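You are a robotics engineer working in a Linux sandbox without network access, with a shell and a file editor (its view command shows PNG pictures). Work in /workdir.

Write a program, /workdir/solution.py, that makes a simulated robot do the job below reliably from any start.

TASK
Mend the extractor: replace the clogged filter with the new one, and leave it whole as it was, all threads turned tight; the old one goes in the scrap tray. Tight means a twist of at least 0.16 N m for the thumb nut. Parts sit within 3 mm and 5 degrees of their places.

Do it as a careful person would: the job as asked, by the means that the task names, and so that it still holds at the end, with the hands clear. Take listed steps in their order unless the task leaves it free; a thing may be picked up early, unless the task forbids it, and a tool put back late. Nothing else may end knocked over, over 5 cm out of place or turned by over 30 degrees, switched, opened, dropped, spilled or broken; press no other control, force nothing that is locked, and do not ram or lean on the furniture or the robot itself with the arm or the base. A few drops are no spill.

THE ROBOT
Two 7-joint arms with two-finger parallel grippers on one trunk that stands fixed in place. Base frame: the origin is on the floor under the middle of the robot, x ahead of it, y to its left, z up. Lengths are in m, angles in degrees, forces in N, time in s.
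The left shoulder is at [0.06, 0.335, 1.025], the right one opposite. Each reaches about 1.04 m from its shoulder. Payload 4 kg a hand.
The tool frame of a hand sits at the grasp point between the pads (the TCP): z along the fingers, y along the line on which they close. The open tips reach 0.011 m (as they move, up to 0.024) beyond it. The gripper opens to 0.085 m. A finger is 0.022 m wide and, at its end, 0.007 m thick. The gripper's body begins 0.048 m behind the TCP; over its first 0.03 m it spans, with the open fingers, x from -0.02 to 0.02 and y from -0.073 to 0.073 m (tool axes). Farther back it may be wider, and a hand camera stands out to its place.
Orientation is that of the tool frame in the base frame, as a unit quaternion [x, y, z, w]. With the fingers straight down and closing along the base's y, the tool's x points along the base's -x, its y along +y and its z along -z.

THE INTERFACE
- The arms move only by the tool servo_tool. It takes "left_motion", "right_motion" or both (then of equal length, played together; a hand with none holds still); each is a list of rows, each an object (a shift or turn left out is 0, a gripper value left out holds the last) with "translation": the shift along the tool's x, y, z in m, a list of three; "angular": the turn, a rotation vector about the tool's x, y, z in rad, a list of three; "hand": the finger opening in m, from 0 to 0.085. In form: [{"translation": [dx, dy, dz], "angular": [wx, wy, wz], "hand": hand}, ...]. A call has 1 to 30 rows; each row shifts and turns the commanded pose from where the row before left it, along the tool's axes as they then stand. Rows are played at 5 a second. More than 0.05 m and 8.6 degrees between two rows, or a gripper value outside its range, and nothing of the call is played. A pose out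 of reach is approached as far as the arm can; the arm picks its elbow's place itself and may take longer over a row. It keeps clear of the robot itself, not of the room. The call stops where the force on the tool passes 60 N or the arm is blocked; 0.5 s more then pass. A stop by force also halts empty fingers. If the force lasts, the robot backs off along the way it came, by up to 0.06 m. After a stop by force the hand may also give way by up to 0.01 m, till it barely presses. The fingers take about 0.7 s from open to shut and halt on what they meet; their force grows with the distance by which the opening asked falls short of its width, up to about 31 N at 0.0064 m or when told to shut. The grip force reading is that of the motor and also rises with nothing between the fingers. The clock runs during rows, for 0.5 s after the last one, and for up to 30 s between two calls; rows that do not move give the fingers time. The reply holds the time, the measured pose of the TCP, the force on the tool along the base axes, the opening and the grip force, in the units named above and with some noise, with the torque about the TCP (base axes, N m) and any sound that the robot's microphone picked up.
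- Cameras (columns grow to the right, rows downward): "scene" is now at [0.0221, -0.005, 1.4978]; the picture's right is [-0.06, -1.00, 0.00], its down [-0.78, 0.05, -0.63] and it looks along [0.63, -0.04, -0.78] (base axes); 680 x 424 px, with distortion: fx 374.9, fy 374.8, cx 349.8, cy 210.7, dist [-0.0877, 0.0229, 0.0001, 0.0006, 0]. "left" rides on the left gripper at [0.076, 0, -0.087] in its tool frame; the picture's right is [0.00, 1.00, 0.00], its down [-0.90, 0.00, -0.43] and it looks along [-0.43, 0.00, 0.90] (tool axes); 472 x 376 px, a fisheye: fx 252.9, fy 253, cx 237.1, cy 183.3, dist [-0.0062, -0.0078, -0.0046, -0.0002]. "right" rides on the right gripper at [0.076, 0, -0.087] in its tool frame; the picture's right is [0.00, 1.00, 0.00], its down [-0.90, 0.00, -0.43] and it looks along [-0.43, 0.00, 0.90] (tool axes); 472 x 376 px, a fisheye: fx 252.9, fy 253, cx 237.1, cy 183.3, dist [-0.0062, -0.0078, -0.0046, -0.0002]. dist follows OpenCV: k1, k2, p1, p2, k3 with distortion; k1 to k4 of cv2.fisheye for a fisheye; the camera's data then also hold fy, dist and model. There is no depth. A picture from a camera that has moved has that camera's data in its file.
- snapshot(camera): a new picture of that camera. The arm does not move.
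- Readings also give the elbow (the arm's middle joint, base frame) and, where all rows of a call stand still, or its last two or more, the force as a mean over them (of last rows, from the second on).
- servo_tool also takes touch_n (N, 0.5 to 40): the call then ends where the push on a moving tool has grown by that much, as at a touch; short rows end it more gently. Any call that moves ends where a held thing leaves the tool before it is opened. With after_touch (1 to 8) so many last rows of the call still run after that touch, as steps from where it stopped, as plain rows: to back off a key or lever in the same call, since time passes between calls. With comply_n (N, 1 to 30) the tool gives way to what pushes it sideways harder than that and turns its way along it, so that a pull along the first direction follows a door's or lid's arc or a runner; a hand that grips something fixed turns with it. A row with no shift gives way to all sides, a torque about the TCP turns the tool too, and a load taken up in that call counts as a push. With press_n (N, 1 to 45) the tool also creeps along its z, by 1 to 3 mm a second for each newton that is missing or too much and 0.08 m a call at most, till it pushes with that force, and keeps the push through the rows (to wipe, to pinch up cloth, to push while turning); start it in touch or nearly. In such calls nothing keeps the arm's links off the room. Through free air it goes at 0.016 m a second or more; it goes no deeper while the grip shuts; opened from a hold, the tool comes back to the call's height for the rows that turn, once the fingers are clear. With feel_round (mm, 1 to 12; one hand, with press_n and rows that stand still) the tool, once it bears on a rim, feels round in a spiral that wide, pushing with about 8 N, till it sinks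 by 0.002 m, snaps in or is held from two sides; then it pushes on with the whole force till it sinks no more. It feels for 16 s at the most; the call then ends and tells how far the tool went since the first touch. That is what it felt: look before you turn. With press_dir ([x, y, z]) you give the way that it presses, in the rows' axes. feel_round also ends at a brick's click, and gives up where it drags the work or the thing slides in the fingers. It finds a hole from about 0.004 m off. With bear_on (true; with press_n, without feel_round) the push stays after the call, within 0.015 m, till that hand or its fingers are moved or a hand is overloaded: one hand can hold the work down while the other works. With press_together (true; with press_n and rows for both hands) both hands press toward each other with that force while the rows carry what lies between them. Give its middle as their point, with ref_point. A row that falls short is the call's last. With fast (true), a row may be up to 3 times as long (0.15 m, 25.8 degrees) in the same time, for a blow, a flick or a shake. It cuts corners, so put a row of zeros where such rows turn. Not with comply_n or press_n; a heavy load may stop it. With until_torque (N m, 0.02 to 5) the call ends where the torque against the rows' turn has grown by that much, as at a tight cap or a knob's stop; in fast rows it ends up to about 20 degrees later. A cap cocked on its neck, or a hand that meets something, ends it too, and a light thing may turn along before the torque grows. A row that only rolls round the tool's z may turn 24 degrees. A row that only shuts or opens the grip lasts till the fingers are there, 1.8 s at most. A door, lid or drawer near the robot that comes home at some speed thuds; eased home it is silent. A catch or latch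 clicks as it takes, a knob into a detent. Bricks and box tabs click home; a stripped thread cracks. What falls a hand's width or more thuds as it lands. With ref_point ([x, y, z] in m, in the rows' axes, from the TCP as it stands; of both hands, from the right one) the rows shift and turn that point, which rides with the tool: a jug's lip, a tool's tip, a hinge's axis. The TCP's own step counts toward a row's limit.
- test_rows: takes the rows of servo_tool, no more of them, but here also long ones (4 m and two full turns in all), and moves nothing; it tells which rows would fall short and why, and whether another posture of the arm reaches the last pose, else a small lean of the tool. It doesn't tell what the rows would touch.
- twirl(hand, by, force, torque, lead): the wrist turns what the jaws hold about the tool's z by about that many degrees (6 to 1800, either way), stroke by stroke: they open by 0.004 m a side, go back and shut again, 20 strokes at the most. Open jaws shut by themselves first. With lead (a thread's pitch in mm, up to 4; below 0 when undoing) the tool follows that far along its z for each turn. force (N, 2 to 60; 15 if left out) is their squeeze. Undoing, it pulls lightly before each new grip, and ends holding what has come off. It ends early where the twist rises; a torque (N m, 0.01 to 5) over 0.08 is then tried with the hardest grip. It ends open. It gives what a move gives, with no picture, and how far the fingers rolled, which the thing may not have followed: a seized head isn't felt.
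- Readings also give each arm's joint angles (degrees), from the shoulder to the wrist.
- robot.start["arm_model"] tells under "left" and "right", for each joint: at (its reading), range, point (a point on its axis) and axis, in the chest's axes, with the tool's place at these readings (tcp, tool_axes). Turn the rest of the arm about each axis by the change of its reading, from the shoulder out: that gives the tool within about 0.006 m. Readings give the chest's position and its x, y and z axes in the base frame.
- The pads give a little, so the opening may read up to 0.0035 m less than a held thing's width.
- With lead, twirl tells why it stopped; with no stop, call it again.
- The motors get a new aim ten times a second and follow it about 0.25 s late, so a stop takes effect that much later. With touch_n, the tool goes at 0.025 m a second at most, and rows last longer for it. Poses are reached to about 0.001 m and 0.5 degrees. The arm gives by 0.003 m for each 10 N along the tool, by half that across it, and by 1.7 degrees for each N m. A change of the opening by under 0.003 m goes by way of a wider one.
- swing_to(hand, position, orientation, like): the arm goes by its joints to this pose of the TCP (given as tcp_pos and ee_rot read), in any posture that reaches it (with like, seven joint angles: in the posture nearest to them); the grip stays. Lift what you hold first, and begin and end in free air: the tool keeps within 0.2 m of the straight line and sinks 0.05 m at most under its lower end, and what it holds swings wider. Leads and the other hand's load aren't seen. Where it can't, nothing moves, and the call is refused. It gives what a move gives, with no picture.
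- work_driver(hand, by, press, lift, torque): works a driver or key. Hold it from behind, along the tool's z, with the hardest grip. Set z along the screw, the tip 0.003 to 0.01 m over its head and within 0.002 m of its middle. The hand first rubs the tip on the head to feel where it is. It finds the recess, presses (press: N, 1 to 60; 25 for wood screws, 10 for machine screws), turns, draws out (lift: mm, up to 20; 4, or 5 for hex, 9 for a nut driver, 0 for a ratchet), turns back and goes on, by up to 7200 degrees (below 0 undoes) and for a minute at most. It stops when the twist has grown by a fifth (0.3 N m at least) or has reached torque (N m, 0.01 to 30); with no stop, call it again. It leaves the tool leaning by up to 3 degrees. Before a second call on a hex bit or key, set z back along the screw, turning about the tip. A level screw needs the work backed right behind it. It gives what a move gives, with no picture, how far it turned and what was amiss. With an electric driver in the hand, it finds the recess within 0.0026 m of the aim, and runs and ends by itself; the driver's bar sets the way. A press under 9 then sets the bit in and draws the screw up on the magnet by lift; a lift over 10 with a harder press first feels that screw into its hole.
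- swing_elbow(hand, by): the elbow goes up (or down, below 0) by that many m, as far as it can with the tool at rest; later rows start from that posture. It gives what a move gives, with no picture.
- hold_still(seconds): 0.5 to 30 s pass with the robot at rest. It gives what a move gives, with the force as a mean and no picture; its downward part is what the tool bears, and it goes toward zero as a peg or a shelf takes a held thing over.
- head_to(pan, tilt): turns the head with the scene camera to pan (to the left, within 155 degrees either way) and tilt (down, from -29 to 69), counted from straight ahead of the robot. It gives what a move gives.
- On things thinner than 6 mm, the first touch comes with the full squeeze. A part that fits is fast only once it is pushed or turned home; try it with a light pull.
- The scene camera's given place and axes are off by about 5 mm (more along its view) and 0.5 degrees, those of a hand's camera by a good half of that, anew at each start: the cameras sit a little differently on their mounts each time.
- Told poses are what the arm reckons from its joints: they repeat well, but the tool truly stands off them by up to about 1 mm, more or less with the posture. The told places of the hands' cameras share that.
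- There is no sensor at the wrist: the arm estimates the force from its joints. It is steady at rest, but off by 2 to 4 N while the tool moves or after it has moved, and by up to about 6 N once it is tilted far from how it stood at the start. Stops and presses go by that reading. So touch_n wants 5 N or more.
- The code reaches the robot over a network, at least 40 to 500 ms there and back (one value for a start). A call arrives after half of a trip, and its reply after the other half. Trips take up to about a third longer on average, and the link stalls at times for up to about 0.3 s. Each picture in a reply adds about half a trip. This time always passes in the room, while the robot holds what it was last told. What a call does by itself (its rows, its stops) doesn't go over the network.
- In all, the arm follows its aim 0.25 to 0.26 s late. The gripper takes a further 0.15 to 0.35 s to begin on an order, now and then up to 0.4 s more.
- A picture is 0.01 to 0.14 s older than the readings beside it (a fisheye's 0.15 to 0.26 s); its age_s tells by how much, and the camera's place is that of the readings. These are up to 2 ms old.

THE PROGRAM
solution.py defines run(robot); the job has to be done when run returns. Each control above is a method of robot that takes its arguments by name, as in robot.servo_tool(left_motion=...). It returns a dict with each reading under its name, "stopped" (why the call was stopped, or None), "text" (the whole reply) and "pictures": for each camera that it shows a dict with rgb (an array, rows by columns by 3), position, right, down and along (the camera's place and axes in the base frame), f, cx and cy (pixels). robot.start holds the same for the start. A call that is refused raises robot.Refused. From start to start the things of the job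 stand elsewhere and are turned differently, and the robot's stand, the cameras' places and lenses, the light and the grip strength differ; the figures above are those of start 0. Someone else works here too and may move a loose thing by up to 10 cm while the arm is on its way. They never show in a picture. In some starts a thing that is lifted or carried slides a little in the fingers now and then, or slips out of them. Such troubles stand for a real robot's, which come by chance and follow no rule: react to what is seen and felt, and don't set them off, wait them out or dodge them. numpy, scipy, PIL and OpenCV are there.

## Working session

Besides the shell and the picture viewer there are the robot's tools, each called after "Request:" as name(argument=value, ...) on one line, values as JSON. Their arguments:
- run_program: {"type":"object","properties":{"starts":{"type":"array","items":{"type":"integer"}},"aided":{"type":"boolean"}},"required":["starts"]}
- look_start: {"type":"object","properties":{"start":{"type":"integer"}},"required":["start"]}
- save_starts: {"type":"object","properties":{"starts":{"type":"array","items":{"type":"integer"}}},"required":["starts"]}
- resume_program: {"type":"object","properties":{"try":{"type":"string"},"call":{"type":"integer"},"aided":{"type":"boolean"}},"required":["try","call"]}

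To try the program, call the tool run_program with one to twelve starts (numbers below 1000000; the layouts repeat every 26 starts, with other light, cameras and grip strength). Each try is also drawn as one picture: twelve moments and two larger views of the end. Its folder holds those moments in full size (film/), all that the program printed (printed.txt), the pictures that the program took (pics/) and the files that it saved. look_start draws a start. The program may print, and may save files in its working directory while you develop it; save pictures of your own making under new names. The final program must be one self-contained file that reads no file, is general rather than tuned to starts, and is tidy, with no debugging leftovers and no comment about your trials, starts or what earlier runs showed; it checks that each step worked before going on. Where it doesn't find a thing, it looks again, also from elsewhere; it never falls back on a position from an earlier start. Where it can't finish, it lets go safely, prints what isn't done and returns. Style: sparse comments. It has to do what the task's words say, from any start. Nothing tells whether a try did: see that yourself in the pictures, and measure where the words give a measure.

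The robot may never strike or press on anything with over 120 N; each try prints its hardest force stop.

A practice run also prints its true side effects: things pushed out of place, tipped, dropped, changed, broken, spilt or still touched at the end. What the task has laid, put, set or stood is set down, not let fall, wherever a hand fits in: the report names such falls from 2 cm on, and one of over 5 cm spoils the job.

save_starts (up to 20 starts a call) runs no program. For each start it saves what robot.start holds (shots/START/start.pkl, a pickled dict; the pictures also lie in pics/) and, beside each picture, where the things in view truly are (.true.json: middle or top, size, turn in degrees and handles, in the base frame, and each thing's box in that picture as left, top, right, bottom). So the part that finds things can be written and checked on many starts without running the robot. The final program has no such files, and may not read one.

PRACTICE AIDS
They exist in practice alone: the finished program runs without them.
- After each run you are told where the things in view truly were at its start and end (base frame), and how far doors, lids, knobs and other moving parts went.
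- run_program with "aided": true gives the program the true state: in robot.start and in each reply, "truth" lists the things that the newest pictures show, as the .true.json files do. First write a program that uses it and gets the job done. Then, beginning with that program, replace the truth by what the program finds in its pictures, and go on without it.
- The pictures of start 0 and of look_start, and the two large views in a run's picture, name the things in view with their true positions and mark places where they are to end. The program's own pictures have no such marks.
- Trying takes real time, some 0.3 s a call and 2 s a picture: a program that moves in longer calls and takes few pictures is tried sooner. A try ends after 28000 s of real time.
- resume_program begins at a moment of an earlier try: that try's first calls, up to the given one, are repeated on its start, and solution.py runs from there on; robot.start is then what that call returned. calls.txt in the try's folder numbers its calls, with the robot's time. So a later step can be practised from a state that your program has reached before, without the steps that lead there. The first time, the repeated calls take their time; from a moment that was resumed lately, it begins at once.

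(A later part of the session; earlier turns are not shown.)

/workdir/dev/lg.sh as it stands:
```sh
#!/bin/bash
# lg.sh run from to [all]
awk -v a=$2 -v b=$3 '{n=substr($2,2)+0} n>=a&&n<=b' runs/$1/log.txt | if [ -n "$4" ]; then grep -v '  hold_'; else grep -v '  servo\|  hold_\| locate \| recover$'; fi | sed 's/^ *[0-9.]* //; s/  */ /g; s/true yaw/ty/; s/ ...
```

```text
truly, at the end (base frame, m): new filter middle [0.697, -0.106, 0.804], turned 90.0 degrees; filter guard middle [0.697, -0.106, 0.83], turned -90.0 degrees; thumb nut middle [0.697, -0.032, 0.831], turned 129.0 degrees; thumb nut middle [0.697, -0.178, 0.831], turned -45.0 degrees; clogged filter middle [0.662, 0.097, 0.756], turned -95.0 degrees; scrap top [0.673, 0.096, 0.744], turned -95.0 degrees; green lead middle [0.573, 0.372, 0.742]; green plug middle [0.551, 0.494, 0.746], turned -86.0 degrees; green plug middle [0.595, 0.494, 0.746], turned -98.0 degrees; red plug middle [0.651, 0.494, 0.746], turned -82.0 degrees; red lead middle [0.673, 0.372, 0.742]; pink mailer left front ear middle [0.57, -0.61, 0.741], turned to -0.0 degrees (shut 90.0, open 0.0); pink mailer left inner wall middle [0.648, -0.54, 0.741], turned to -0.0 degrees (shut 90.0, open 0.0); pink mailer left wall top middle [0.648, -0.57, 0.741], turned to -0.0 degrees (shut 90.0, open 0.0); red plug middle [0.695, 0.494, 0.746], turned -96.0 degrees; pink mailer left outer wall middle [0.648, -0.601, 0.741], turned to -0.0 degrees (shut 90.0, open 0.0)
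truly, parts that move: pink mailer left front ear turns from 90 (shut) to 0 (open) degrees: -0 at the start, -0 to -0 on the way, -0 at the end; pink mailer left inner wall turns from 90 (shut) to 0 (open) degrees: -0 at the start, -0 to -0 on the way, -0 at the end; pink mailer left wall top turns from 90 (shut) to 0 (open) degrees: -0 at the start, -0 to -0 on the way, -0 at the end; pink mailer left outer wall turns from 90 (shut) to 0 (open) degrees: -0 at the start, -0 to -0 on the way, -0 at the end; pink mailer front wall turns from 90 (shut) to 0 (open) degrees: 0 at the start, 0 to 0 on the way, 0 at the end; pink mailer left back ear turns from 90 (shut) to 0 (open) degrees: 0 at the start, 0 to 0 on the way, 0 at the end; pink mailer left lid wing turns from 90 (shut) to 0 (open) degrees: 0 at the start, 0 to 0 on the way, 0 at the end
Done: find the parts.
Done: calibrate the right camera.
Done: calibrate the left camera.
Done: take off the left thumb nut.
Done: take off the right thumb nut.
Done: take off the guard.
Done: put the clogged filter in the scrap tray.
Done: fit the new filter.
Done: fit the guard.
Done: fit and tighten the right thumb nut.
Done: fit and tighten the left thumb nut.
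Done: see that the clogged filter is still in the scrap tray.
Done: clear the left hand.
Done: clear the right hand.

start 104: the program ran to its end; ended at 145 s after 36 calls; force stops 0; side effects: none; picture: runs/027_start104/film.png
truly, at the start (base frame, m): new filter middle [0.57, -0.232, 0.752], turned 46.0 degrees; filter guard middle [0.648, 0.045, 0.83], turned -90.0 degrees; thumb nut middle [0.648, 0.118, 0.831], turned -90.0 degrees; thumb nut middle [0.648, -0.028, 0.831], turned -90.0 degrees; clogged filter middle [0.648, 0.045, 0.804], turned -90.0 degrees; scrap top [0.608, 0.272, 0.744], turned -86.0 degrees; scrap tray middle [0.608, 0.272, 0.755], turned -86.0 degrees; pink mailer left inner wall middle [0.598, -0.39, 0.741], turned to -0.0 degrees (shut 90.0, open 0.0); pink mailer left wall top middle [0.598, -0.42, 0.741], turned to -0.0 degrees (shut 90.0, open 0.0); pink mailer left front ear middle [0.52, -0.46, 0.741], turned to -0.0 degrees (shut 90.0, open 0.0); fume extractor middle [0.648, 0.045, 0.787], turned -90.0 degrees; pink mailer left outer wall middle [0.598, -0.451, 0.741], turned to -0.0 degrees (shut 90.0, open 0.0); green lead middle [0.523, 0.522, 0.742]; red lead middle [0.623, 0.522, 0.742]; pink mailer left back ear middle [0.676, -0.46, 0.741], turned to 0.0 degrees (shut 90.0, open 0.0)
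truly, at the end (base frame, m): new filter middle [0.57, -0.232, 0.752], turned 46.0 degrees; filter guard middle [0.648, 0.045, 0.83], turned -90.0 degrees; thumb nut middle [0.648, 0.118, 0.831], turned -90.0 degrees; thumb nut middle [0.648, -0.028, 0.831], turned -90.0 degrees; clogged filter middle [0.648, 0.045, 0.804], turned -90.0 degrees; scrap top [0.608, 0.272, 0.744], turned -86.0 degrees; pink mailer left front ear middle [0.52, -0.46, 0.741], turned to -0.0 degrees (shut 90.0, open 0.0); green lead middle [0.523, 0.522, 0.742]; pink mailer left inner wall middle [0.598, -0.39, 0.741], turned to -0.0 degrees (shut 90.0, open 0.0); pink mailer left wall top middle [0.598, -0.42, 0.741], turned to -0.0 degrees (shut 90.0, open 0.0); pink mailer left outer wall middle [0.598, -0.451, 0.741], turned to -0.0 degrees (shut 90.0, open 0.0); pink mailer front wall middle [0.519, -0.565, 0.741], turned to 0.0 degrees (shut 90.0, open 0.0); scrap tray middle [0.608, 0.272, 0.755], turned -86.0 degrees; red lead middle [0.623, 0.522, 0.742]; pink mailer middle [0.598, -0.565, 0.741], turned -90.0 degrees; green plug middle [0.501, 0.644, 0.746], turned -86.0 degrees
truly, parts that move: pink mailer left inner wall turns from 90 (shut) to 0 (open) degrees: -0 at the start, -0 to -0 on the way, -0 at the end; pink mailer left wall top turns from 90 (shut) to 0 (open) degrees: -0 at the start, -0 to -0 on the way, -0 at the end; pink mailer left front ear turns from 90 (shut) to 0 (open) degrees: -0 at the start, -0 to -0 on the way, -0 at the end; pink mailer left outer wall turns from 90 (shut) to 0 (open) degrees: -0 at the start, -0 to -0 on the way, -0 at the end; pink mailer left back ear turns from 90 (shut) to 0 (open) degrees: 0 at the start, 0 to 0 on the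 way, 0 at the end; pink mailer front wall turns from 90 (shut) to 0 (open) degrees: 0 at the start, 0 to 0 on the way, 0 at the end
Done: find the parts.
Trying to calibrate the left camera: the left arm does not get where it should
Trying to calibrate the left camera: the left arm does not get where it should
Trying to calibrate the left camera: the left arm does not get where it should
Trying to calibrate the left camera: the left arm does not get where it should
Trying to calibrate the left camera: the left arm does not get where it should
Trying to calibrate the left camera: the left arm does not get where it should
Trying to calibrate the left camera: the left arm does not get where it should
Trying to calibrate the left camera: the left arm does not get where it should
Not done: could not calibrate the left camera; the later steps are left undone too.
Done: clear the left hand.
Done: clear the right hand.

start 105: the program ran to its end; ended at 1032 s after 415 calls; force stops 0; side effects: none; picture: runs/027_start105/film.png
truly, at the start (base frame, m): new filter middle [0.613, -0.253, 0.752], turned 132.0 degrees; filter guard middle [0.648, 0.045, 0.83], turned -90.0 degrees; thumb nut middle [0.648, 0.118, 0.831], turned -90.0 degrees; thumb nut middle [0.648, -0.028, 0.831], turned -90.0 degrees; clogged filter middle [0.648, 0.045, 0.804], turned -90.0 degrees; scrap top [0.594, 0.245, 0.744], turned -77.0 degrees; scrap tray middle [0.594, 0.245, 0.755], turned -77.0 degrees; fume extractor middle [0.648, 0.045, 0.787], turned -90.0 degrees; pink mailer left inner wall middle [0.598, -0.39, 0.741], turned to -0.0 degrees (shut 90.0, open 0.0); pink mailer left wall top middle [0.598, -0.42, 0.741], turned to -0.0 degrees (shut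 90.0, open 0.0); pink mailer left front ear middle [0.52, -0.46, 0.741], turned to -0.0 degrees (shut 90.0, open 0.0)
truly, at the end (base frame, m): new filter middle [0.648, 0.045, 0.804], turned 90.0 degrees; filter guard middle [0.647, 0.045, 0.83], turned -90.0 degrees; thumb nut middle [0.648, 0.118, 0.831], turned -50.0 degrees; thumb nut middle [0.647, -0.028, 0.831], turned -47.0 degrees; clogged filter middle [0.583, 0.242, 0.756], turned -77.0 degrees; scrap top [0.595, 0.245, 0.744], turned -77.0 degrees; pink mailer left front ear middle [0.52, -0.46, 0.741], turned to -0.0 degrees (shut 90.0, open 0.0); green lead middle [0.523, 0.522, 0.742]; pink mailer left inner wall middle [0.598, -0.39, 0.741], turned to -0.0 degrees (shut 90.0, open 0.0); pink mailer left wall top middle [0.598, -0.42, 0.741], turned to -0.0 degrees (shut 90.0, open 0.0); pink mailer left outer wall middle [0.598, -0.451, 0.741], turned to -0.0 degrees (shut 90.0, open 0.0); pink mailer front wall middle [0.519, -0.565, 0.741], turned to 0.0 degrees (shut 90.0, open 0.0); scrap tray middle [0.595, 0.245, 0.755], turned -77.0 degrees; red lead middle [0.623, 0.522, 0.742]; pink mailer middle [0.598, -0.565, 0.741], turned -90.0 degrees; green plug middle [0.501, 0.644, 0.746], turned -86.0 degrees
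truly, parts that move: pink mailer left inner wall turns from 90 (shut) to 0 (open) degrees: -0 at the start, -0 to -0 on the way, -0 at the end; pink mailer left wall top turns from 90 (shut) to 0 (open) degrees: -0 at the start, -0 to -0 on the way, -0 at the end; pink mailer left front ear turns from 90 (shut) to 0 (open) degrees: -0 at the start, -0 to -0 on the way, -0 at the end; pink mailer left outer wall turns from 90 (shut) to 0 (open) degrees: -0 at the start, -0 to -0 on the way, -0 at the end; pink mailer front wall turns from 90 (shut) to 0 (open) degrees: 0 at the start, 0 to 0 on the way, 0 at the end; pink mailer left back ear turns from 90 (shut) to 0 (open) degrees: 0 at the start, 0 to 0 on the way, 0 at the end; pink mailer left lid wing turns from 90 (shut) to 0 (open) degrees: 0 at the start, 0 to 0 on the way, 0 at the end; pink mailer back wall turns from 90 (shut) to 0 (open) degrees: -0 at the start, -0 to -0 on the way, -0 at the end
Done: find the parts.
Done: calibrate the left camera.
Done: calibrate the right camera.
Done: take off the left thumb nut.
Done: take off the right thumb nut.
Done: take off the guard.
Done: put the clogged filter in the scrap tray.
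Done: fit the new filter.
Done: fit the guard.
Done: fit and tighten the right thumb nut.
Done: fit and tighten the left thumb nut.
Done: see that the clogged filter is still in the scrap tray.
Done: clear the left hand.
Done: clear the right hand.

start 106: the program ran to its end; ended at 933 s after 408 calls; force stops 0; side effects: none; picture: runs/027_start106/film.png
truly, at the start (base frame, m): new filter middle [0.706, -0.274, 0.752], turned 174.0 degrees; filter guard middle [0.698, -0.055, 0.83], turned -90.0 degrees; thumb nut middle [0.698, 0.018, 0.831], turned -90.0 degrees; thumb nut middle [0.698, -0.128, 0.831], turned -90.0 degrees; clogged filter middle [0.698, -0.055, 0.804], turned -90.0 degrees; scrap top [0.71, 0.158, 0.744], turned -96.0 degrees; fume extractor middle [0.698, -0.055, 0.787], turned -90.0 degrees; scrap tray middle [0.71, 0.158, 0.755], turned -96.0 degrees; pink mailer left inner wall middle [0.648, -0.49, 0.741], turned to -0.0 degrees (shut 90.0, open 0.0); green lead middle [0.573, 0.422, 0.742]; pink mailer left wall top middle [0.648, -0.52, 0.741], turned to -0.0 degrees (shut 90.0, open 0.0)
truly, at the end (base frame, m): new filter middle [0.697, -0.055, 0.804], turned 90.0 degrees; filter guard middle [0.698, -0.055, 0.83], turned -90.0 degrees; thumb nut middle [0.698, 0.018, 0.831], turned -137.0 degrees; thumb nut middle [0.698, -0.128, 0.831], turned -46.0 degrees; clogged filter middle [0.698, 0.159, 0.756], turned -96.0 degrees; scrap top [0.71, 0.158, 0.744], turned -96.0 degrees; green lead middle [0.573, 0.422, 0.742]; green plug middle [0.551, 0.544, 0.746], turned -86.0 degrees; pink mailer left front ear middle [0.57, -0.56, 0.741], turned to -0.0 degrees (shut 90.0, open 0.0); green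 plug middle [0.595, 0.544, 0.746], turned -98.0 degrees; pink mailer left inner wall middle [0.648, -0.49, 0.741], turned to -0.0 degrees (shut 90.0, open 0.0); red lead middle [0.673, 0.422, 0.742]; pink mailer left wall top middle [0.648, -0.52, 0.741], turned to -0.0 degrees (shut 90.0, open 0.0); red plug middle [0.651, 0.544, 0.746], turned -82.0 degrees; pink mailer left outer wall middle [0.648, -0.551, 0.741], turned to -0.0 degrees (shut 90.0, open 0.0); pink mailer front wall middle [0.569, -0.665, 0.741], turned to 0.0 degrees (shut 90.0, open 0.0)
truly, parts that move: pink mailer left inner wall turns from 90 (shut) to 0 (open) degrees: -0 at the start, -0 to -0 on the way, -0 at the end; pink mailer left wall top turns from 90 (shut) to 0 (open) degrees: -0 at the start, -0 to -0 on the way, -0 at the end; pink mailer left front ear turns from 90 (shut) to 0 (open) degrees: -0 at the start, -0 to -0 on the way, -0 at the end; pink mailer left outer wall turns from 90 (shut) to 0 (open) degrees: -0 at the start, -0 to -0 on the way, -0 at the end; pink mailer front wall turns from 90 (shut) to 0 (open) degrees: 0 at the start, 0 to 0 on the way, 0 at the end; pink mailer left back ear turns from 90 (shut) to 0 (open) degrees: 0 at the start, 0 to 0 on the way, 0 at the end; pink mailer left lid wing turns from 90 (shut) to 0 (open) degrees: 0 at the start, 0 to 0 on the way, 0 at the end
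Done: find the parts.
Done: calibrate the right camera.
Done: calibrate the left camera.
Done: take off the left thumb nut.
Done: take off the right thumb nut.
Done: take off the guard.
Done: put the clogged filter in the scrap tray.
Done: fit the new filter.
Done: fit the guard.
Done: fit and tighten the right thumb nut.
Done: fit and tighten the left thumb nut.
Done: see that the clogged filter is still in the scrap tray.
Done: clear the left hand.
Done: clear the right hand.

start 107: the program ran to its end; ended at 897 s after 417 calls; force stops 0; side effects: none; picture: runs/027_start107/film.png
truly, at the start (base frame, m): new filter middle [0.611, -0.206, 0.752], turned 24.0 degrees; filter guard middle [0.698, -0.005, 0.83], turned -90.0 degrees; thumb nut middle [0.698, 0.068, 0.831], turned -90.0 degrees; thumb nut middle [0.698, -0.078, 0.831], turned -90.0 degrees; clogged filter middle [0.698, -0.005, 0.804], turned -90.0 degrees; scrap top [0.651, 0.186, 0.744], turned -82.0 degrees; scrap tray middle [0.651, 0.186, 0.755], turned -82.0 degrees; fume extractor middle [0.698, -0.005, 0.787], turned -90.0 degrees
truly, at the end (base frame, m): new filter middle [0.697, -0.006, 0.804], turned 90.0 degrees; filter guard middle [0.697, -0.005, 0.83], turned -90.0 degrees; thumb nut middle [0.697, 0.068, 0.831], turned -30.0 degrees; thumb nut middle [0.697, -0.078, 0.831], turned -34.0 degrees; clogged filter middle [0.64, 0.184, 0.756], turned -83.0 degrees; scrap top [0.651, 0.186, 0.744], turned -82.0 degrees; green lead middle [0.573, 0.472, 0.742]; pink mailer left front ear middle [0.57, -0.51, 0.741], turned to -0.0 degrees (shut 90.0, open 0.0); green plug middle [0.551, 0.594, 0.746], turned -86.0 degrees; pink mailer left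 inner wall middle [0.648, -0.44, 0.741], turned to -0.0 degrees (shut 90.0, open 0.0); pink mailer left wall top middle [0.648, -0.47, 0.741], turned to -0.0 degrees (shut 90.0, open 0.0); pink mailer left outer wall middle [0.648, -0.501, 0.741], turned to -0.0 degrees (shut 90.0, open 0.0); green plug middle [0.595, 0.594, 0.746], turned -98.0 degrees; red lead middle [0.673, 0.472, 0.742]; pink mailer front wall middle [0.569, -0.615, 0.741], turned to 0.0 degrees (shut 90.0, open 0.0); red plug middle [0.651, 0.594, 0.746], turned -82.0 degrees
truly, parts that move: pink mailer left front ear turns from 90 (shut) to 0 (open) degrees: -0 at the start, -0 to -0 on the way, -0 at the end; pink mailer left inner wall turns from 90 (shut) to 0 (open) degrees: -0 at the start, -0 to -0 on the way, -0 at the end; pink mailer left wall top turns from 90 (shut) to 0 (open) degrees: -0 at the start, -0 to -0 on the way, -0 at the end; pink mailer left outer wall turns from 90 (shut) to 0 (open) degrees: -0 at the start, -0 to -0 on the way, -0 at the end; pink mailer front wall turns from 90 (shut) to 0 (open) degrees: 0 at the start, 0 to 0 on the way, 0 at the end; pink mailer left back ear turns from 90 (shut) to 0 (open) degrees: 0 at the start, 0 to 0 on the way, 0 at the end; pink mailer left lid wing turns from 90 (shut) to 0 (open) degrees: 0 at the start, 0 to 0 on the way, 0 at the end
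Done: find the parts.
Done: calibrate the right camera.
Done: calibrate the left camera.
Done: take off the left thumb nut.
Done: take off the right thumb nut.
Done: take off the guard.
Done: put the clogged filter in the scrap tray.
Done: fit the new filter.
Done: fit the guard.
Done: fit and tighten the right thumb nut.
Done: fit and tighten the left thumb nut.
Done: see that the clogged filter is still in the scrap tray.
Done: clear the left hand.
Done: clear the right hand.

start 108: the program ran to its end; ended at 963 s after 430 calls; force stops 0; side effects: none; picture: runs/027_start108/film.png
truly, at the start (base frame, m): new filter middle [0.71, -0.299, 0.752], turned -6.0 degrees; filter guard middle [0.698, -0.055, 0.83], turned -90.0 degrees; thumb nut middle [0.698, 0.018, 0.831], turned -90.0 degrees; thumb nut middle [0.698, -0.128, 0.831], turned -90.0 degrees; clogged filter middle [0.698, -0.055, 0.804], turned -90.0 degrees; scrap top [0.629, 0.15, 0.744], turned -87.0 degrees; scrap tray middle [0.629, 0.15, 0.755], turned -87.0 degrees; fume extractor middle [0.698, -0.055, 0.787], turned -90.0 degrees; pink mailer left inner wall middle [0.648, -0.49, 0.741], turned to -0.0 degrees (shut 90.0, open 0.0)
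truly, at the end (base frame, m): new filter middle [0.698, -0.054, 0.804], turned -90.0 degrees; filter guard middle [0.698, -0.055, 0.83], turned -90.0 degrees; thumb nut middle [0.697, 0.018, 0.831], turned -143.0 degrees; thumb nut middle [0.697, -0.128, 0.831], turned -47.0 degrees; clogged filter middle [0.618, 0.149, 0.756], turned -88.0 degrees; scrap top [0.629, 0.15, 0.744], turned -87.0 degrees; green lead middle [0.573, 0.422, 0.742]; green plug middle [0.551, 0.544, 0.746], turned -86.0 degrees; pink mailer left front ear middle [0.57, -0.56, 0.741], turned to -0.0 degrees (shut 90.0, open 0.0); green plug middle [0.595, 0.544, 0.746], turned -98.0 degrees; pink mailer left inner wall middle [0.648, -0.49, 0.741], turned to -0.0 degrees (shut 90.0, open 0.0); red lead middle [0.673, 0.422, 0.742]; pink mailer left wall top middle [0.648, -0.52, 0.741], turned to -0.0 degrees (shut 90.0, open 0.0); red plug middle [0.651, 0.544, 0.746], turned -82.0 degrees; pink mailer left outer wall middle [0.648, -0.551, 0.741], turned to -0.0 degrees (shut 90.0, open 0.0); pink mailer front wall middle [0.569, -0.665, 0.741], turned to 0.0 degrees (shut 90.0, open 0.0)
truly, parts that move: pink mailer left inner wall turns from 90 (shut) to 0 (open) degrees: -0 at the start, -0 to -0 on the way, -0 at the end; pink mailer left front ear turns from 90 (shut) to 0 (open) degrees: -0 at the start, -0 to -0 on the way, -0 at the end; pink mailer left wall top turns from 90 (shut) to 0 (open) degrees: -0 at the start, -0 to -0 on the way, -0 at the end; pink mailer left outer wall turns from 90 (shut) to 0 (open) degrees: -0 at the start, -0 to -0 on the way, -0 at the end; pink mailer front wall turns from 90 (shut) to 0 (open) degrees: 0 at the start, 0 to 0 on the way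, 0 at the end; pink mailer left back ear turns from 90 (shut) to 0 (open) degrees: 0 at the start, 0 to 0 on the way, 0 at the end; pink mailer left lid wing turns from 90 (shut) to 0 (open) degrees: 0 at the start, 0 to 0 on the way, 0 at the end
Done: find the parts.
Done: calibrate the right camera.
Done: calibrate the left camera.
Done: take off the left thumb nut.
Done: take off the right thumb nut.
Trying to take off the guard: the guard slipped out of the fingers
Done: take off the guard.
Done: put the clogged filter in the scrap tray.
Done: fit the new filter.
Done: fit the guard.
Done: fit and tighten the right thumb nut.
Done: fit and tighten the left thumb nut.
Done: see that the clogged filter is still in the scrap tray.
Done: clear the left hand.
Done: clear the right hand.

start 109: the program ran to its end; ended at 995 s after 415 calls; force stops 0; side effects: none; picture: runs/027_start109/film.png
truly, at the start (base frame, m): new filter middle [0.768, -0.233, 0.752], turned -75.0 degrees; filter guard middle [0.648, -0.005, 0.83], turned -90.0 degrees; thumb nut middle [0.648, 0.068, 0.831], turned -90.0 degrees; thumb nut middle [0.648, -0.078, 0.831], turned -90.0 degrees; clogged filter middle [0.648, -0.005, 0.804], turned -90.0 degrees; scrap top [0.605, 0.219, 0.744], turned -93.0 degrees; fume extractor middle [0.648, -0.005, 0.787], turned -90.0 degrees; scrap tray middle [0.605, 0.219, 0.755], turned -93.0 degrees; pink mailer left inner wall middle [0.598, -0.44, 0.741], turned to -0.0 degrees (shut 90.0, open 0.0); pink mailer left wall top middle [0.598, -0.47, 0.741], turned to -0.0 degrees (shut 90.0, open 0.0); pink mailer left front ear middle [0.52, -0.51, 0.741], turned to -0.0 degrees (shut 90.0, open 0.0); pink mailer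 left outer wall middle [0.598, -0.501, 0.741], turned to -0.0 degrees (shut 90.0, open 0.0)
truly, at the end (base frame, m): new filter middle [0.648, -0.005, 0.804], turned 90.0 degrees; filter guard middle [0.649, -0.005, 0.83], turned -90.0 degrees; thumb nut middle [0.648, 0.068, 0.831], turned -51.0 degrees; thumb nut middle [0.648, -0.078, 0.831], turned -51.0 degrees; clogged filter middle [0.594, 0.219, 0.756], turned -94.0 degrees; scrap top [0.605, 0.219, 0.744], turned -93.0 degrees; green lead middle [0.523, 0.472, 0.742]; pink mailer left front ear middle [0.52, -0.51, 0.741], turned to -0.0 degrees (shut 90.0, open 0.0); pink mailer left inner wall middle [0.598, -0.44, 0.741], turned to -0.0 degrees (shut 90.0, open 0.0); pink mailer left wall top middle [0.598, -0.47, 0.741], turned to -0.0 degrees (shut 90.0, open 0.0); green plug middle [0.501, 0.594, 0.746], turned -86.0 degrees; pink mailer left outer wall middle [0.598, -0.501, 0.741], turned to -0.0 degrees (shut 90.0, open 0.0); red lead middle [0.623, 0.472, 0.742]; green plug middle [0.545, 0.594, 0.746], turned -98.0 degrees; pink mailer front wall middle [0.519, -0.615, 0.741], turned to 0.0 degrees (shut 90.0, open 0.0); scrap tray middle [0.605, 0.219, 0.755], turned -93.0 degrees
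truly, parts that move: pink mailer left inner wall turns from 90 (shut) to 0 (open) degrees: -0 at the start, -0 to -0 on the way, -0 at the end; pink mailer left wall top turns from 90 (shut) to 0 (open) degrees: -0 at the start, -0 to -0 on the way, -0 at the end; pink mailer left front ear turns from 90 (shut) to 0 (open) degrees: -0 at the start, -0 to -0 on the way, -0 at the end; pink mailer left outer wall turns from 90 (shut) to 0 (open) degrees: -0 at the start, -0 to -0 on the way, -0 at the end; pink mailer front wall turns from 90 (shut) to 0 (open) degrees: 0 at the start, 0 to 0 on the way, 0 at the end; pink mailer left back ear turns from 90 (shut) to 0 (open) degrees: 0 at the start, 0 to 0 on the way, 0 at the end; pink mailer left lid wing turns from 90 (shut) to 0 (open) degrees: 0 at the start, 0 to 0 on the way, 0 at the end
Done: find the parts.
Done: calibrate the right camera.
Done: calibrate the left camera.
Done: take off the left thumb nut.
Done: take off the right thumb nut.
Done: take off the guard.
Done: put the clogged filter in the scrap tray.
Done: fit the new filter.
Done: fit the guard.
Done: fit and tighten the right thumb nut.
Done: fit and tighten the left thumb nut.
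Done: see that the clogged filter is still in the scrap tray.
Done: clear the left hand.
Done: clear the right hand.

start 110: the program ran to its end; ended at 1113 s after 424 calls; force stops 0; side effects: none; picture: runs/027_start110/film.png
truly, at the start (base frame, m): new filter middle [0.631, -0.26, 0.752], turned -149.0 degrees; filter guard middle [0.698, -0.005, 0.83], turned -90.0 degrees; thumb nut middle [0.698, 0.068, 0.831], turned -90.0 degrees; thumb nut middle [0.698, -0.078, 0.831], turned -90.0 degrees; clogged filter middle [0.698, -0.005, 0.804], turned -90.0 degrees; scrap top [0.684, 0.213, 0.744], turned -85.0 degrees; scrap tray middle [0.684, 0.213, 0.755], turned -85.0 degrees; green lead middle [0.573, 0.472, 0.742]; pink mailer left inner wall middle [0.648, -0.44, 0.741], turned to -0.0 degrees (shut 90.0, open 0.0); fume extractor middle [0.698, -0.005, 0.787], turned -90.0 degrees; pink mailer left wall top middle [0.648, -0.47, 0.741], turned to -0.0 degrees (shut 90.0, open 0.0); pink mailer left front ear middle [0.57, -0.51, 0.741], turned to -0.0 degrees (shut 90.0, open 0.0); red lead middle [0.673, 0.472, 0.742]; pink mailer left outer wall middle [0.648, -0.501, 0.741], turned to -0.0 degrees (shut 90.0, open 0.0)
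truly, at the end (base frame, m): new filter middle [0.697, -0.006, 0.804], turned -90.0 degrees; filter guard middle [0.698, -0.005, 0.83], turned -90.0 degrees; thumb nut middle [0.698, 0.068, 0.831], turned -46.0 degrees; thumb nut middle [0.697, -0.078, 0.831], turned -46.0 degrees; clogged filter middle [0.673, 0.212, 0.756], turned -85.0 degrees; scrap top [0.684, 0.213, 0.744], turned -85.0 degrees; green lead middle [0.573, 0.472, 0.742]; pink mailer left front ear middle [0.57, -0.51, 0.741], turned to -0.0 degrees (shut 90.0, open 0.0); green plug middle [0.551, 0.594, 0.746], turned -86.0 degrees; pink mailer left inner wall middle [0.648, -0.44, 0.741], turned to -0.0 degrees (shut 90.0, open 0.0); pink mailer left wall top middle [0.648, -0.47, 0.741], turned to -0.0 degrees (shut 90.0, open 0.0); pink mailer left outer wall middle [0.648, -0.501, 0.741], turned to -0.0 degrees (shut 90.0, open 0.0); green plug middle [0.595, 0.594, 0.746], turned -98.0 degrees; pink mailer front wall middle [0.569, -0.615, 0.741], turned to 0.0 degrees (shut 90.0, open 0.0); red lead middle [0.673, 0.472, 0.742]; red plug middle [0.651, 0.594, 0.746], turned -82.0 degrees
truly, parts that move: pink mailer left inner wall turns from 90 (shut) to 0 (open) degrees: -0 at the start, -0 to -0 on the way, -0 at the end; pink mailer left wall top turns from 90 (shut) to 0 (open) degrees: -0 at the start, -0 to -0 on the way, -0 at the end; pink mailer left front ear turns from 90 (shut) to 0 (open) degrees: -0 at the start, -0 to -0 on the way, -0 at the end; pink mailer left outer wall turns from 90 (shut) to 0 (open) degrees: -0 at the start, -0 to -0 on the way, -0 at the end; pink mailer front wall turns from 90 (shut) to 0 (open) degrees: 0 at the start, 0 to 0 on the way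, 0 at the end; pink mailer left back ear turns from 90 (shut) to 0 (open) degrees: 0 at the start, 0 to 0 on the way, 0 at the end; pink mailer left lid wing turns from 90 (shut) to 0 (open) degrees: 0 at the start, 0 to 0 on the way, 0 at the end
Done: find the parts.
Done: calibrate the right camera.
Done: calibrate the left camera.
Done: take off the left thumb nut.
Done: take off the right thumb nut.
Trying to take off the guard: the guard slipped out of the fingers
Done: take off the guard.
Done: put the clogged filter in the scrap tray.
Done: fit the new filter.
Trying to fit the guard: the guard slipped out of the fingers
Done: fit the guard.
Done: fit and tighten the right thumb nut.
Done: fit and tighten the left thumb nut.
Done: see that the clogged filter is still in the scrap tray.
Done: clear the left hand.
Done: clear the right hand.

start 111: the program ran to its end; ended at 915 s after 411 calls; force stops 0; side effects: none; picture: runs/027_start111/film.png
truly, at the start (base frame, m): new filter middle [0.75, -0.286, 0.752], turned 127.0 degrees; filter guard middle [0.698, -0.055, 0.83], turned -90.0 degrees; thumb nut middle [0.698, 0.018, 0.831], turned -90.0 degrees; thumb nut middle [0.698, -0.128, 0.831], turned -90.0 degrees; clogged filter middle [0.698, -0.055, 0.804], turned -90.0 degrees; scrap top [0.709, 0.152, 0.744], turned -104.0 degrees; scrap tray middle [0.709, 0.152, 0.755], turned -104.0 degrees; fume extractor middle [0.698, -0.055, 0.787], turned -90.0 degrees; green lead middle [0.573, 0.422, 0.742]; red lead middle [0.673, 0.422, 0.742]; pink mailer left inner wall middle [0.648, -0.49, 0.741], turned to -0.0 degrees (shut 90.0, open 0.0); pink mailer left wall top middle [0.648, -0.52, 0.741], turned to -0.0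 degrees (shut 90.0, open 0.0); pink mailer left front ear middle [0.57, -0.559, 0.741], turned to -0.0 degrees (shut 90.0, open 0.0)
truly, at the end (base frame, m): new filter middle [0.698, -0.055, 0.804], turned -89.0 degrees; filter guard middle [0.698, -0.054, 0.83], turned -89.0 degrees; thumb nut middle [0.696, 0.019, 0.831], turned 4.0 degrees; thumb nut middle [0.698, -0.127, 0.831], turned -49.0 degrees; clogged filter middle [0.698, 0.154, 0.756], turned -104.0 degrees; scrap top [0.709, 0.152, 0.744], turned -104.0 degrees; green lead middle [0.573, 0.422, 0.742]; green plug middle [0.551, 0.544, 0.746], turned -86.0 degrees; pink mailer left front ear middle [0.57, -0.559, 0.741], turned to -0.0 degrees (shut 90.0, open 0.0); green plug middle [0.595, 0.544, 0.746], turned -98.0 degrees; pink mailer left inner wall middle [0.648, -0.49, 0.741], turned to -0.0 degrees (shut 90.0, open 0.0); red lead middle [0.673, 0.422, 0.742]; pink mailer left wall top middle [0.648, -0.52, 0.741], turned to -0.0 degrees (shut 90.0, open 0.0); red plug middle [0.651, 0.544, 0.746], turned -82.0 degrees; pink mailer left outer wall middle [0.648, -0.551, 0.741], turned to -0.0 degrees (shut 90.0, open 0.0); pink mailer front wall middle [0.569, -0.665, 0.741], turned to 0.0 degrees (shut 90.0, open 0.0)
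truly, parts that move: pink mailer left inner wall turns from 90 (shut) to 0 (open) degrees: -0 at the start, -0 to -0 on the way, -0 at the end; pink mailer left wall top turns from 90 (shut) to 0 (open) degrees: -0 at the start, -0 to -0 on the way, -0 at the end; pink mailer left front ear turns from 90 (shut) to 0 (open) degrees: -0 at the start, -0 to -0 on the way, -0 at the end; pink mailer left outer wall turns from 90 (shut) to 0 (open) degrees: -0 at the start, -0 to -0 on the way, -0 at the end; pink mailer front wall turns from 90 (shut) to 0 (open) degrees: 0 at the start, 0 to 0 on the way, 0 at the end; pink mailer left back ear turns from 90 (shut) to 0 (open) degrees: 0 at the start, 0 to 0 on the way, 0 at the end; pink mailer left lid wing turns from 90 (shut) to 0 (open) degrees: 0 at the start, 0 to 0 on the way, 0 at the end
Done: find the parts.
Done: calibrate the right camera.
Done: calibrate the left camera.
Done: take off the left thumb nut.
Done: take off the right thumb nut.
Done: take off the guard.
Done: put the clogged filter in the scrap tray.
Done: fit the new filter.
Done: fit the guard.
Done: fit and tighten the right thumb nut.
Done: fit and tighten the left thumb nut.
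Done: see that the clogged filter is still in the scrap tray.
Done: clear the left hand.
Done: clear the right hand.
```

```bash
cd /workdir && W=260 dev/lg.sh 027_start104 0 16 all; head -30 runs/027_start104/calls.txt; cat runs/027_start104/pics/000_left.json | head -40 | tr -d '\n '; echo; W=260 dev/lg.sh 027_start105 0 12 all
```

```text
#0 survey
#1 servo l 13 [419.6, 400.0, 999.2] q3,7 93.0 68.0 f [1.9, -0.7, -0.4] tz -0.06 gap 0.0853 0.1 
#2 servo r 13 [419.6, -399.8, 999.9] q3,7 -43.3 90.6 f [0.2, -1.7, -0.5] tz 0.14 gap 0.0853 0.0 
#4 sight new filter [571.1, -215.3, 752.2] y46.1 t0.1 ['0.93/1.00'] others ['0.77', '0.77'] 10 ERR [1.1, 16.7, 0.2] ty 46.0 tilt 0
#4 sight scrap tray [604.8, 289.0, 770.1] y4.7 t0.0 ['0.75/1.00'] others ['0.46', '0.46'] 10 ERR [-3.3, 17.0, 0.1] ty -86.0 tilt 0
#4 calibrate left
#5 servo l 24 [623.8, 89.7, 891.3] q3,7 92.6 -130.6 f [-0.2, -0.2, 0.4] tz -0.11 gap 0.0853 0.0 [('left hand out of reach, approached as far as the arm can', 'row 22 (row 22: joint 1 at its end (1 is at the shoulder); short by 0.019 m and 8.0 degrees)')]
#5 !! calibrate Setback('the left arm does not get where it should')
#5 recover
#6 servo l 5 [624.5, 91.9, 901.5] q3,7 94.8 -130.0 f [0.4, 0.2, 1.0] tz 0.12 gap 0.0853 0.0 [('left hand out of reach, approached as far as the arm can', 'row 1 (row 1: joint 1 at its end (1 is at the shoulder); short by 0.01 m and 1.0 degrees)')]
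#7 swing l 0 {'by': 0.2} [624.4, 91.8, 901.4] q3,7 94.7 -129.9 f [-0.4, 0.1, 0.9] tz 0.01 gap 0.0853 0.0 [('left hand out of reach, approached as far as the arm can', 'row 1')]
#8 swing l 0 {'position': [0.42, 0.4, 1.024], 'like': [138.7, -45.6, 81.8, 87.7, 45.6, 97.4, np.float64(60.000000000000014)], 'orientation': [-0.7071067811865475, 0.7071067811865477, 4.3297802811774664e-17, 4.329780281177467e-17]} [420.1, 399.8, 1000.1] q3,7 7
#8 calibrate left
#9 servo l 24 [622.3, 89.8, 889.6] q3,7 93.5 -130.1 f [-0.4, 0.8, 1.9] tz -0.01 gap 0.0853 0.0 [('left hand out of reach, approached as far as the arm can', 'row 22 (row 22: joint 1 at its end (1 is at the shoulder); short by 0.019 m and 8.0 degrees)')]
#9 !! calibrate Setback('the left arm does not get where it should')
#9 recover
#10 servo l 6 [623.0, 91.5, 897.9] q3,7 96.4 -129.6 f [0.2, -1.5, -0.3] tz -0.01 gap 0.0853 0.0 [('left hand out of reach, approached as far as the arm can', 'row 1 (row 1: joint 1 at its end (1 is at the shoulder); short by 0.008 m and 0.0 degrees)')]
#11 swing l 0 {'by': 0.2} [623.0, 91.3, 898.2] q3,7 96.3 -129.6 f [0.1, -1.3, -0.8] tz -0.24 gap 0.0853 0.0 [('left hand out of reach, approached as far as the arm can', 'row 1')]
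#12 swing l 0 {'position': [0.42, 0.4, 1.024], 'like': [138.7, -45.6, 81.8, 87.7, 45.6, 97.4, np.float64(60.000000000000014)], 'orientation': [-0.7071067811865475, 0.7071067811865477, 4.3297802811774664e-17, 4.329780281177467e-17]} [419.8, 400.2, 999.7] q3,7 7
#12 calibrate left
#13 servo l 24 [622.4, 88.8, 890.3] q3,7 94.4 -129.8 f [-0.9, 0.5, 0.5] tz 0.41 gap 0.0853 0.1 [('left hand out of reach, approached as far as the arm can', 'row 22 (row 22: joint 1 at its end (1 is at the shoulder); short by 0.019 m and 8.0 degrees)')]
#13 !! calibrate Setback('the left arm does not get where it should')
#13 recover
#14 servo l 5 [621.8, 90.5, 910.0] q3,7 94.0 -129.8 f [0.5, 0.7, -0.3] tz -0.14 gap 0.0853 0.2 [('left hand out of reach, approached as far as the arm can', 'row 2 (row 2: joint 1 at its end (1 is at the shoulder); short by 0.02 m and 0.0 degrees)')]
#15 swing l 0 {'by': 0.2} [622.0, 90.6, 910.3] q3,7 95.3 -129.5 f [0.9, 0.2, 0.0] tz -0.09 gap 0.0853 0.0 [('left hand out of reach, approached as far as the arm can', 'row 1')]
#16 swing l 0 {'position': [0.42, 0.4, 1.024], 'like': [138.7, -45.6, 81.8, 87.7, 45.6, 97.4, np.float64(60.000000000000014)], 'orientation': [-0.7071067811865475, 0.7071067811865477, 4.3297802811774664e-17, 4.329780281177467e-17]} [420.1, 399.9, 1000.2] q3,7 
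#16 calibrate left
1 3.2 s servo_tool
2 6.3 s servo_tool
3 7.5 s head_to
4 7.6 s snapshot
5 15.5 s servo_tool
6 16.3 s servo_tool
7 17.2 s swing_elbow
8 27.0 s swing_to
9 32.4 s servo_tool
10 33.1 s servo_tool
11 34.0 s swing_elbow
12 43.9 s swing_to
13 49.2 s servo_tool
14 50.2 s servo_tool
15 51.1 s swing_elbow
16 60.9 s swing_to
17 66.2 s servo_tool
18 67.0 s servo_tool
19 67.9 s swing_elbow
20 77.8 s swing_to
21 83.1 s servo_tool
22 83.9 s servo_tool
23 84.7 s swing_elbow
24 94.6 s swing_to
25 99.8 s servo_tool
26 100.8 s servo_tool
27 101.7 s swing_elbow
28 111.5 s swing_to
29 116.8 s servo_tool
30 117.6 s servo_tool
{"position":[0.398,0.2662,1.1465],"right":[-0.0021,1.0,-0.0012],"down":[0.9017,0.0024,0.4324],"along":[0.4324,-0.0002,-0.9017],"f":252.9,"cx":237.1,"cy":183.3,"fy":253.0,"dist":[-0.0062,-0.0078,-0.0046,-0.0002],"model":"fisheye","age_s":0.165}
#0 survey
#1 servo l 13 [419.9, 400.3, 999.9] q3,7 -41.1 90.9 f [-1.5, 0.2, -1.3] tz 0.08 gap 0.0853 0.0 
#2 servo r 13 [419.9, -399.5, 999.5] q3,7 -20.9 96.9 f [0.8, 0.2, -1.0] tz 0.05 gap 0.0853 0.1 
#4 sight new filter [616.8, -244.8, 751.0] y132.5 t0.1 ['0.95/1.00'] others ['0.70', '0.70'] 10 ERR [3.8, 8.2, -1.0] ty 132.0 tilt 0
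#4 sight scrap tray [596.8, 251.4, 769.4] y13.8 t0.0 ['0.80/1.00'] others ['0.52', '0.52'] 10 ERR [2.8, 6.4, -0.6] ty -77.0 tilt 0
#4 calibrate left
#5 servo l 24 [645.9, 49.8, 879.7] q3,7 2.5 -114.3 f [-0.4, 0.5, -0.6] tz 0.16 gap 0.0853 0.1 
#8 servo l 24 [646.2, 49.7, 877.2] q3,7 -33.1 51.9 f [-0.8, 0.0, 0.3] tz 0.12 gap 0.0853 0.1 
#10 feel_level left 
#11 servo l 3 [648.0, 117.3, 878.5] q3,7 -33.6 56.0 f [-0.5, 0.3, -1.1] tz 0.05 gap 0.0 28.5 
#12 servo l 4 {'touch_n': 12} [647.5, 117.5, 852.0] q3,7 -33.0 55.0 f [0.3, 1.2, -0.4] tz 0.0 gap 0.0 28.6 
```

```bash
cd /workdir && grep -n '!!' runs/027_start101/log.txt; W=200 dev/lg.sh 027_start101 262 345
```

```text
318: 694.1 #312 !! tighten Setback('the thumb nut is not seen on its stud')
340: 724.1 #333 !! tighten Setback('the thumb nut is not seen on its stud')
#263 hold nut change [-0.0, 0.1, 0.2] [0.0, 0.4, 0.0] 0.89 1 [698.3, 20.8, 860.4] y-119.8 t0.7 ERR [0.3, -1.1, -0.6] ty 165.0 tilt 1
#263 sight guard [698.2, 94.4, 822.4] y90.0 t0.1 ['0.82/0.70'] others ['0.45', '0.45'] 22 ERR [0.2, -0.6, 0.4] ty -90.0 tilt 0
#267 release left
#268 tighten left nut
#272 sight guard [697.8, 94.4, 822.3] y90.0 t0.0 ['0.79/0.90'] others ['0.56', '0.56'] 22 ERR [-0.2, -0.6, 0.3] ty -90.0 tilt 0
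#276 sight nut [698.0, 21.7, 846.0] y-0.0 t0.0 ['0.86/1.00'] others ['0.25', '0.18'] 9 ERR [-0.0, -0.3, -0.0] ty -165.0 tilt 0
#280 sight nut [698.0, 21.6, 845.8] y-0.0 t0.0 ['0.85/1.00'] others ['0.33', '0.26'] 9 ERR [-0.0, -0.4, -0.2] ty -165.0 tilt 0
#291 sight nut [698.0, 21.5, 843.3] y-0.0 t0.0 ['0.87/1.00'] others ['0.27', '0.24'] 9 ERR [0.0, -0.5, -0.7] ty 75.0 tilt 0
#302 sight nut [698.0, 21.2, 841.0] y-0.0 t0.0 ['0.86/1.00'] others ['0.26', '0.21'] 9 ERR [0.0, -0.8, -0.0] ty -45.0 tilt 0
#312 sight nut None [] others ['0.36', '0.28'] 9 
#312 !! tighten Setback('the nut is not seen on its stud')
#313 find_nut nut
#316 sight nut [697.5, 21.5, 840.4] y0.0 t0.0 ['0.84/1.00'] others ['0.67', '0.67'] 54 ERR [-0.5, -0.5, 0.4] ty 167.0 tilt 0
#316 tighten left nut
#319 sight guard [697.9, 94.2, 822.0] y90.0 t0.1 ['0.79/0.90'] others ['0.56', '0.56'] 22 ERR [-0.1, 0.2, -0.0] ty -90.0 tilt 0
#323 sight nut [697.5, 21.5, 839.7] y-0.0 t0.0 ['0.90/1.00'] others ['0.28', '0.25'] 9 ERR [-0.5, -0.5, -0.3] ty 167.0 tilt 0
#327 sight nut [698.0, 21.2, 839.6] y-0.0 t0.0 ['0.84/1.00'] others ['0.27', '0.21'] 9 ERR [-0.0, -0.8, -0.4] ty 167.0 tilt 0
#333 sight nut None [] others ['0.34', '0.32'] 9 
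#333 !! tighten Setback('the nut is not seen on its stud')
#334 find_nut nut
#337 sight nut [697.6, 21.4, 840.2] y0.0 t0.0 ['0.84/1.00'] others ['0.68', '0.65'] 54 ERR [-0.4, -0.6, 0.2] ty 163.0 tilt 0
#337 tighten left nut
#340 sight guard [697.6, 94.1, 822.0] y90.0 t0.0 ['0.80/0.90'] others ['0.58', '0.58'] 22 ERR [-0.4, 0.1, 0.0] ty -90.0 tilt 0
#344 sight nut [698.1, 21.4, 839.6] y-0.0 t0.0 ['0.90/1.00'] others ['0.27', '0.27'] 9 ERR [0.1, -0.6, -0.4] ty 163.0 tilt 0
```

View /workdir/runs/027_start104/film.png

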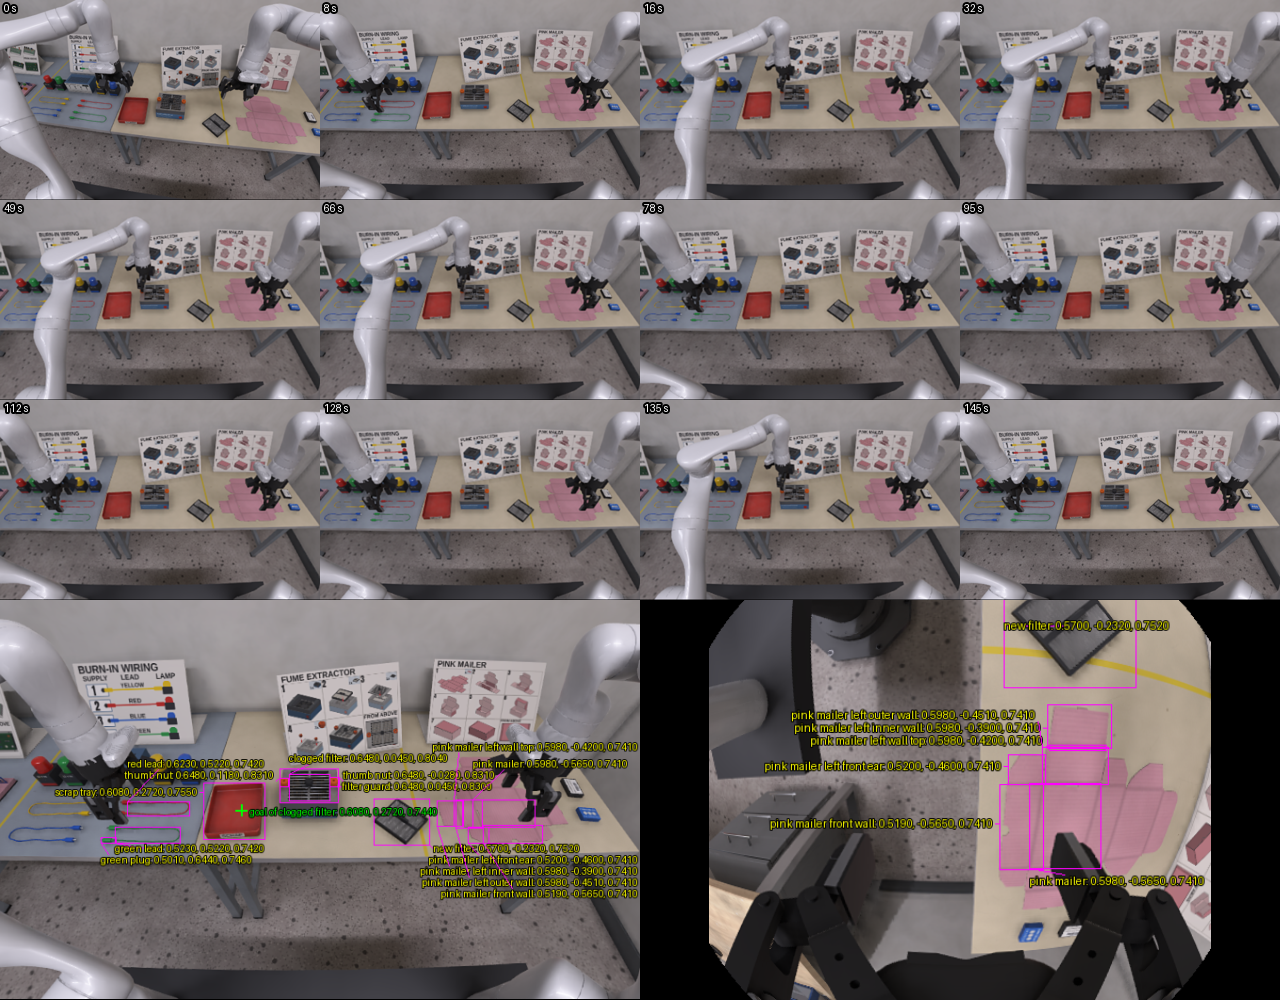

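Request:
save_starts(starts=[104,200,201,202,203,204,205,206,207,208,209,210,211,212,213,214,215,216,217,218])

```text
shots/104: start.pkl, pics/000_scene.true.json, pics/000_right.true.json, pics/000_left.true.json
shots/200: start.pkl, pics/000_scene.true.json, pics/000_right.true.json, pics/000_left.true.json
shots/201: start.pkl, pics/000_scene.true.json, pics/000_right.true.json, pics/000_left.true.json
shots/202: start.pkl, pics/000_scene.true.json, pics/000_right.true.json, pics/000_left.true.json
shots/203: start.pkl, pics/000_scene.true.json, pics/000_right.true.json, pics/000_left.true.json
shots/204: start.pkl, pics/000_scene.true.json, pics/000_right.true.json, pics/000_left.true.json
shots/205: start.pkl, pics/000_scene.true.json, pics/000_right.true.json, pics/000_left.true.json
shots/206: start.pkl, pics/000_scene.true.json, pics/000_right.true.json, pics/000_left.true.json
shots/207: start.pkl, pics/000_scene.true.json, pics/000_right.true.json, pics/000_left.true.json
shots/208: start.pkl, pics/000_scene.true.json, pics/000_right.true.json, pics/000_left.true.json
shots/209: start.pkl, pics/000_scene.true.json, pics/000_right.true.json, pics/000_left.true.json
shots/210: start.pkl, pics/000_scene.true.json, pics/000_right.true.json, pics/000_left.true.json
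shots/211: start.pkl, pics/000_scene.true.json, pics/000_right.true.json, pics/000_left.true.json
shots/212: start.pkl, pics/000_scene.true.json, pics/000_right.true.json, pics/000_left.true.json
shots/213: start.pkl, pics/000_scene.true.json, pics/000_right.true.json, pics/000_left.true.json
shots/214: start.pkl, pics/000_scene.true.json, pics/000_right.true.json, pics/000_left.true.json
shots/215: start.pkl, pics/000_scene.true.json, pics/000_right.true.json, pics/000_left.true.json
shots/216: start.pkl, pics/000_scene.true.json, pics/000_right.true.json, pics/000_left.true.json
shots/217: start.pkl, pics/000_scene.true.json, pics/000_right.true.json, pics/000_left.true.json
shots/218: start.pkl, pics/000_scene.true.json, pics/000_right.true.json, pics/000_left.true.json
```

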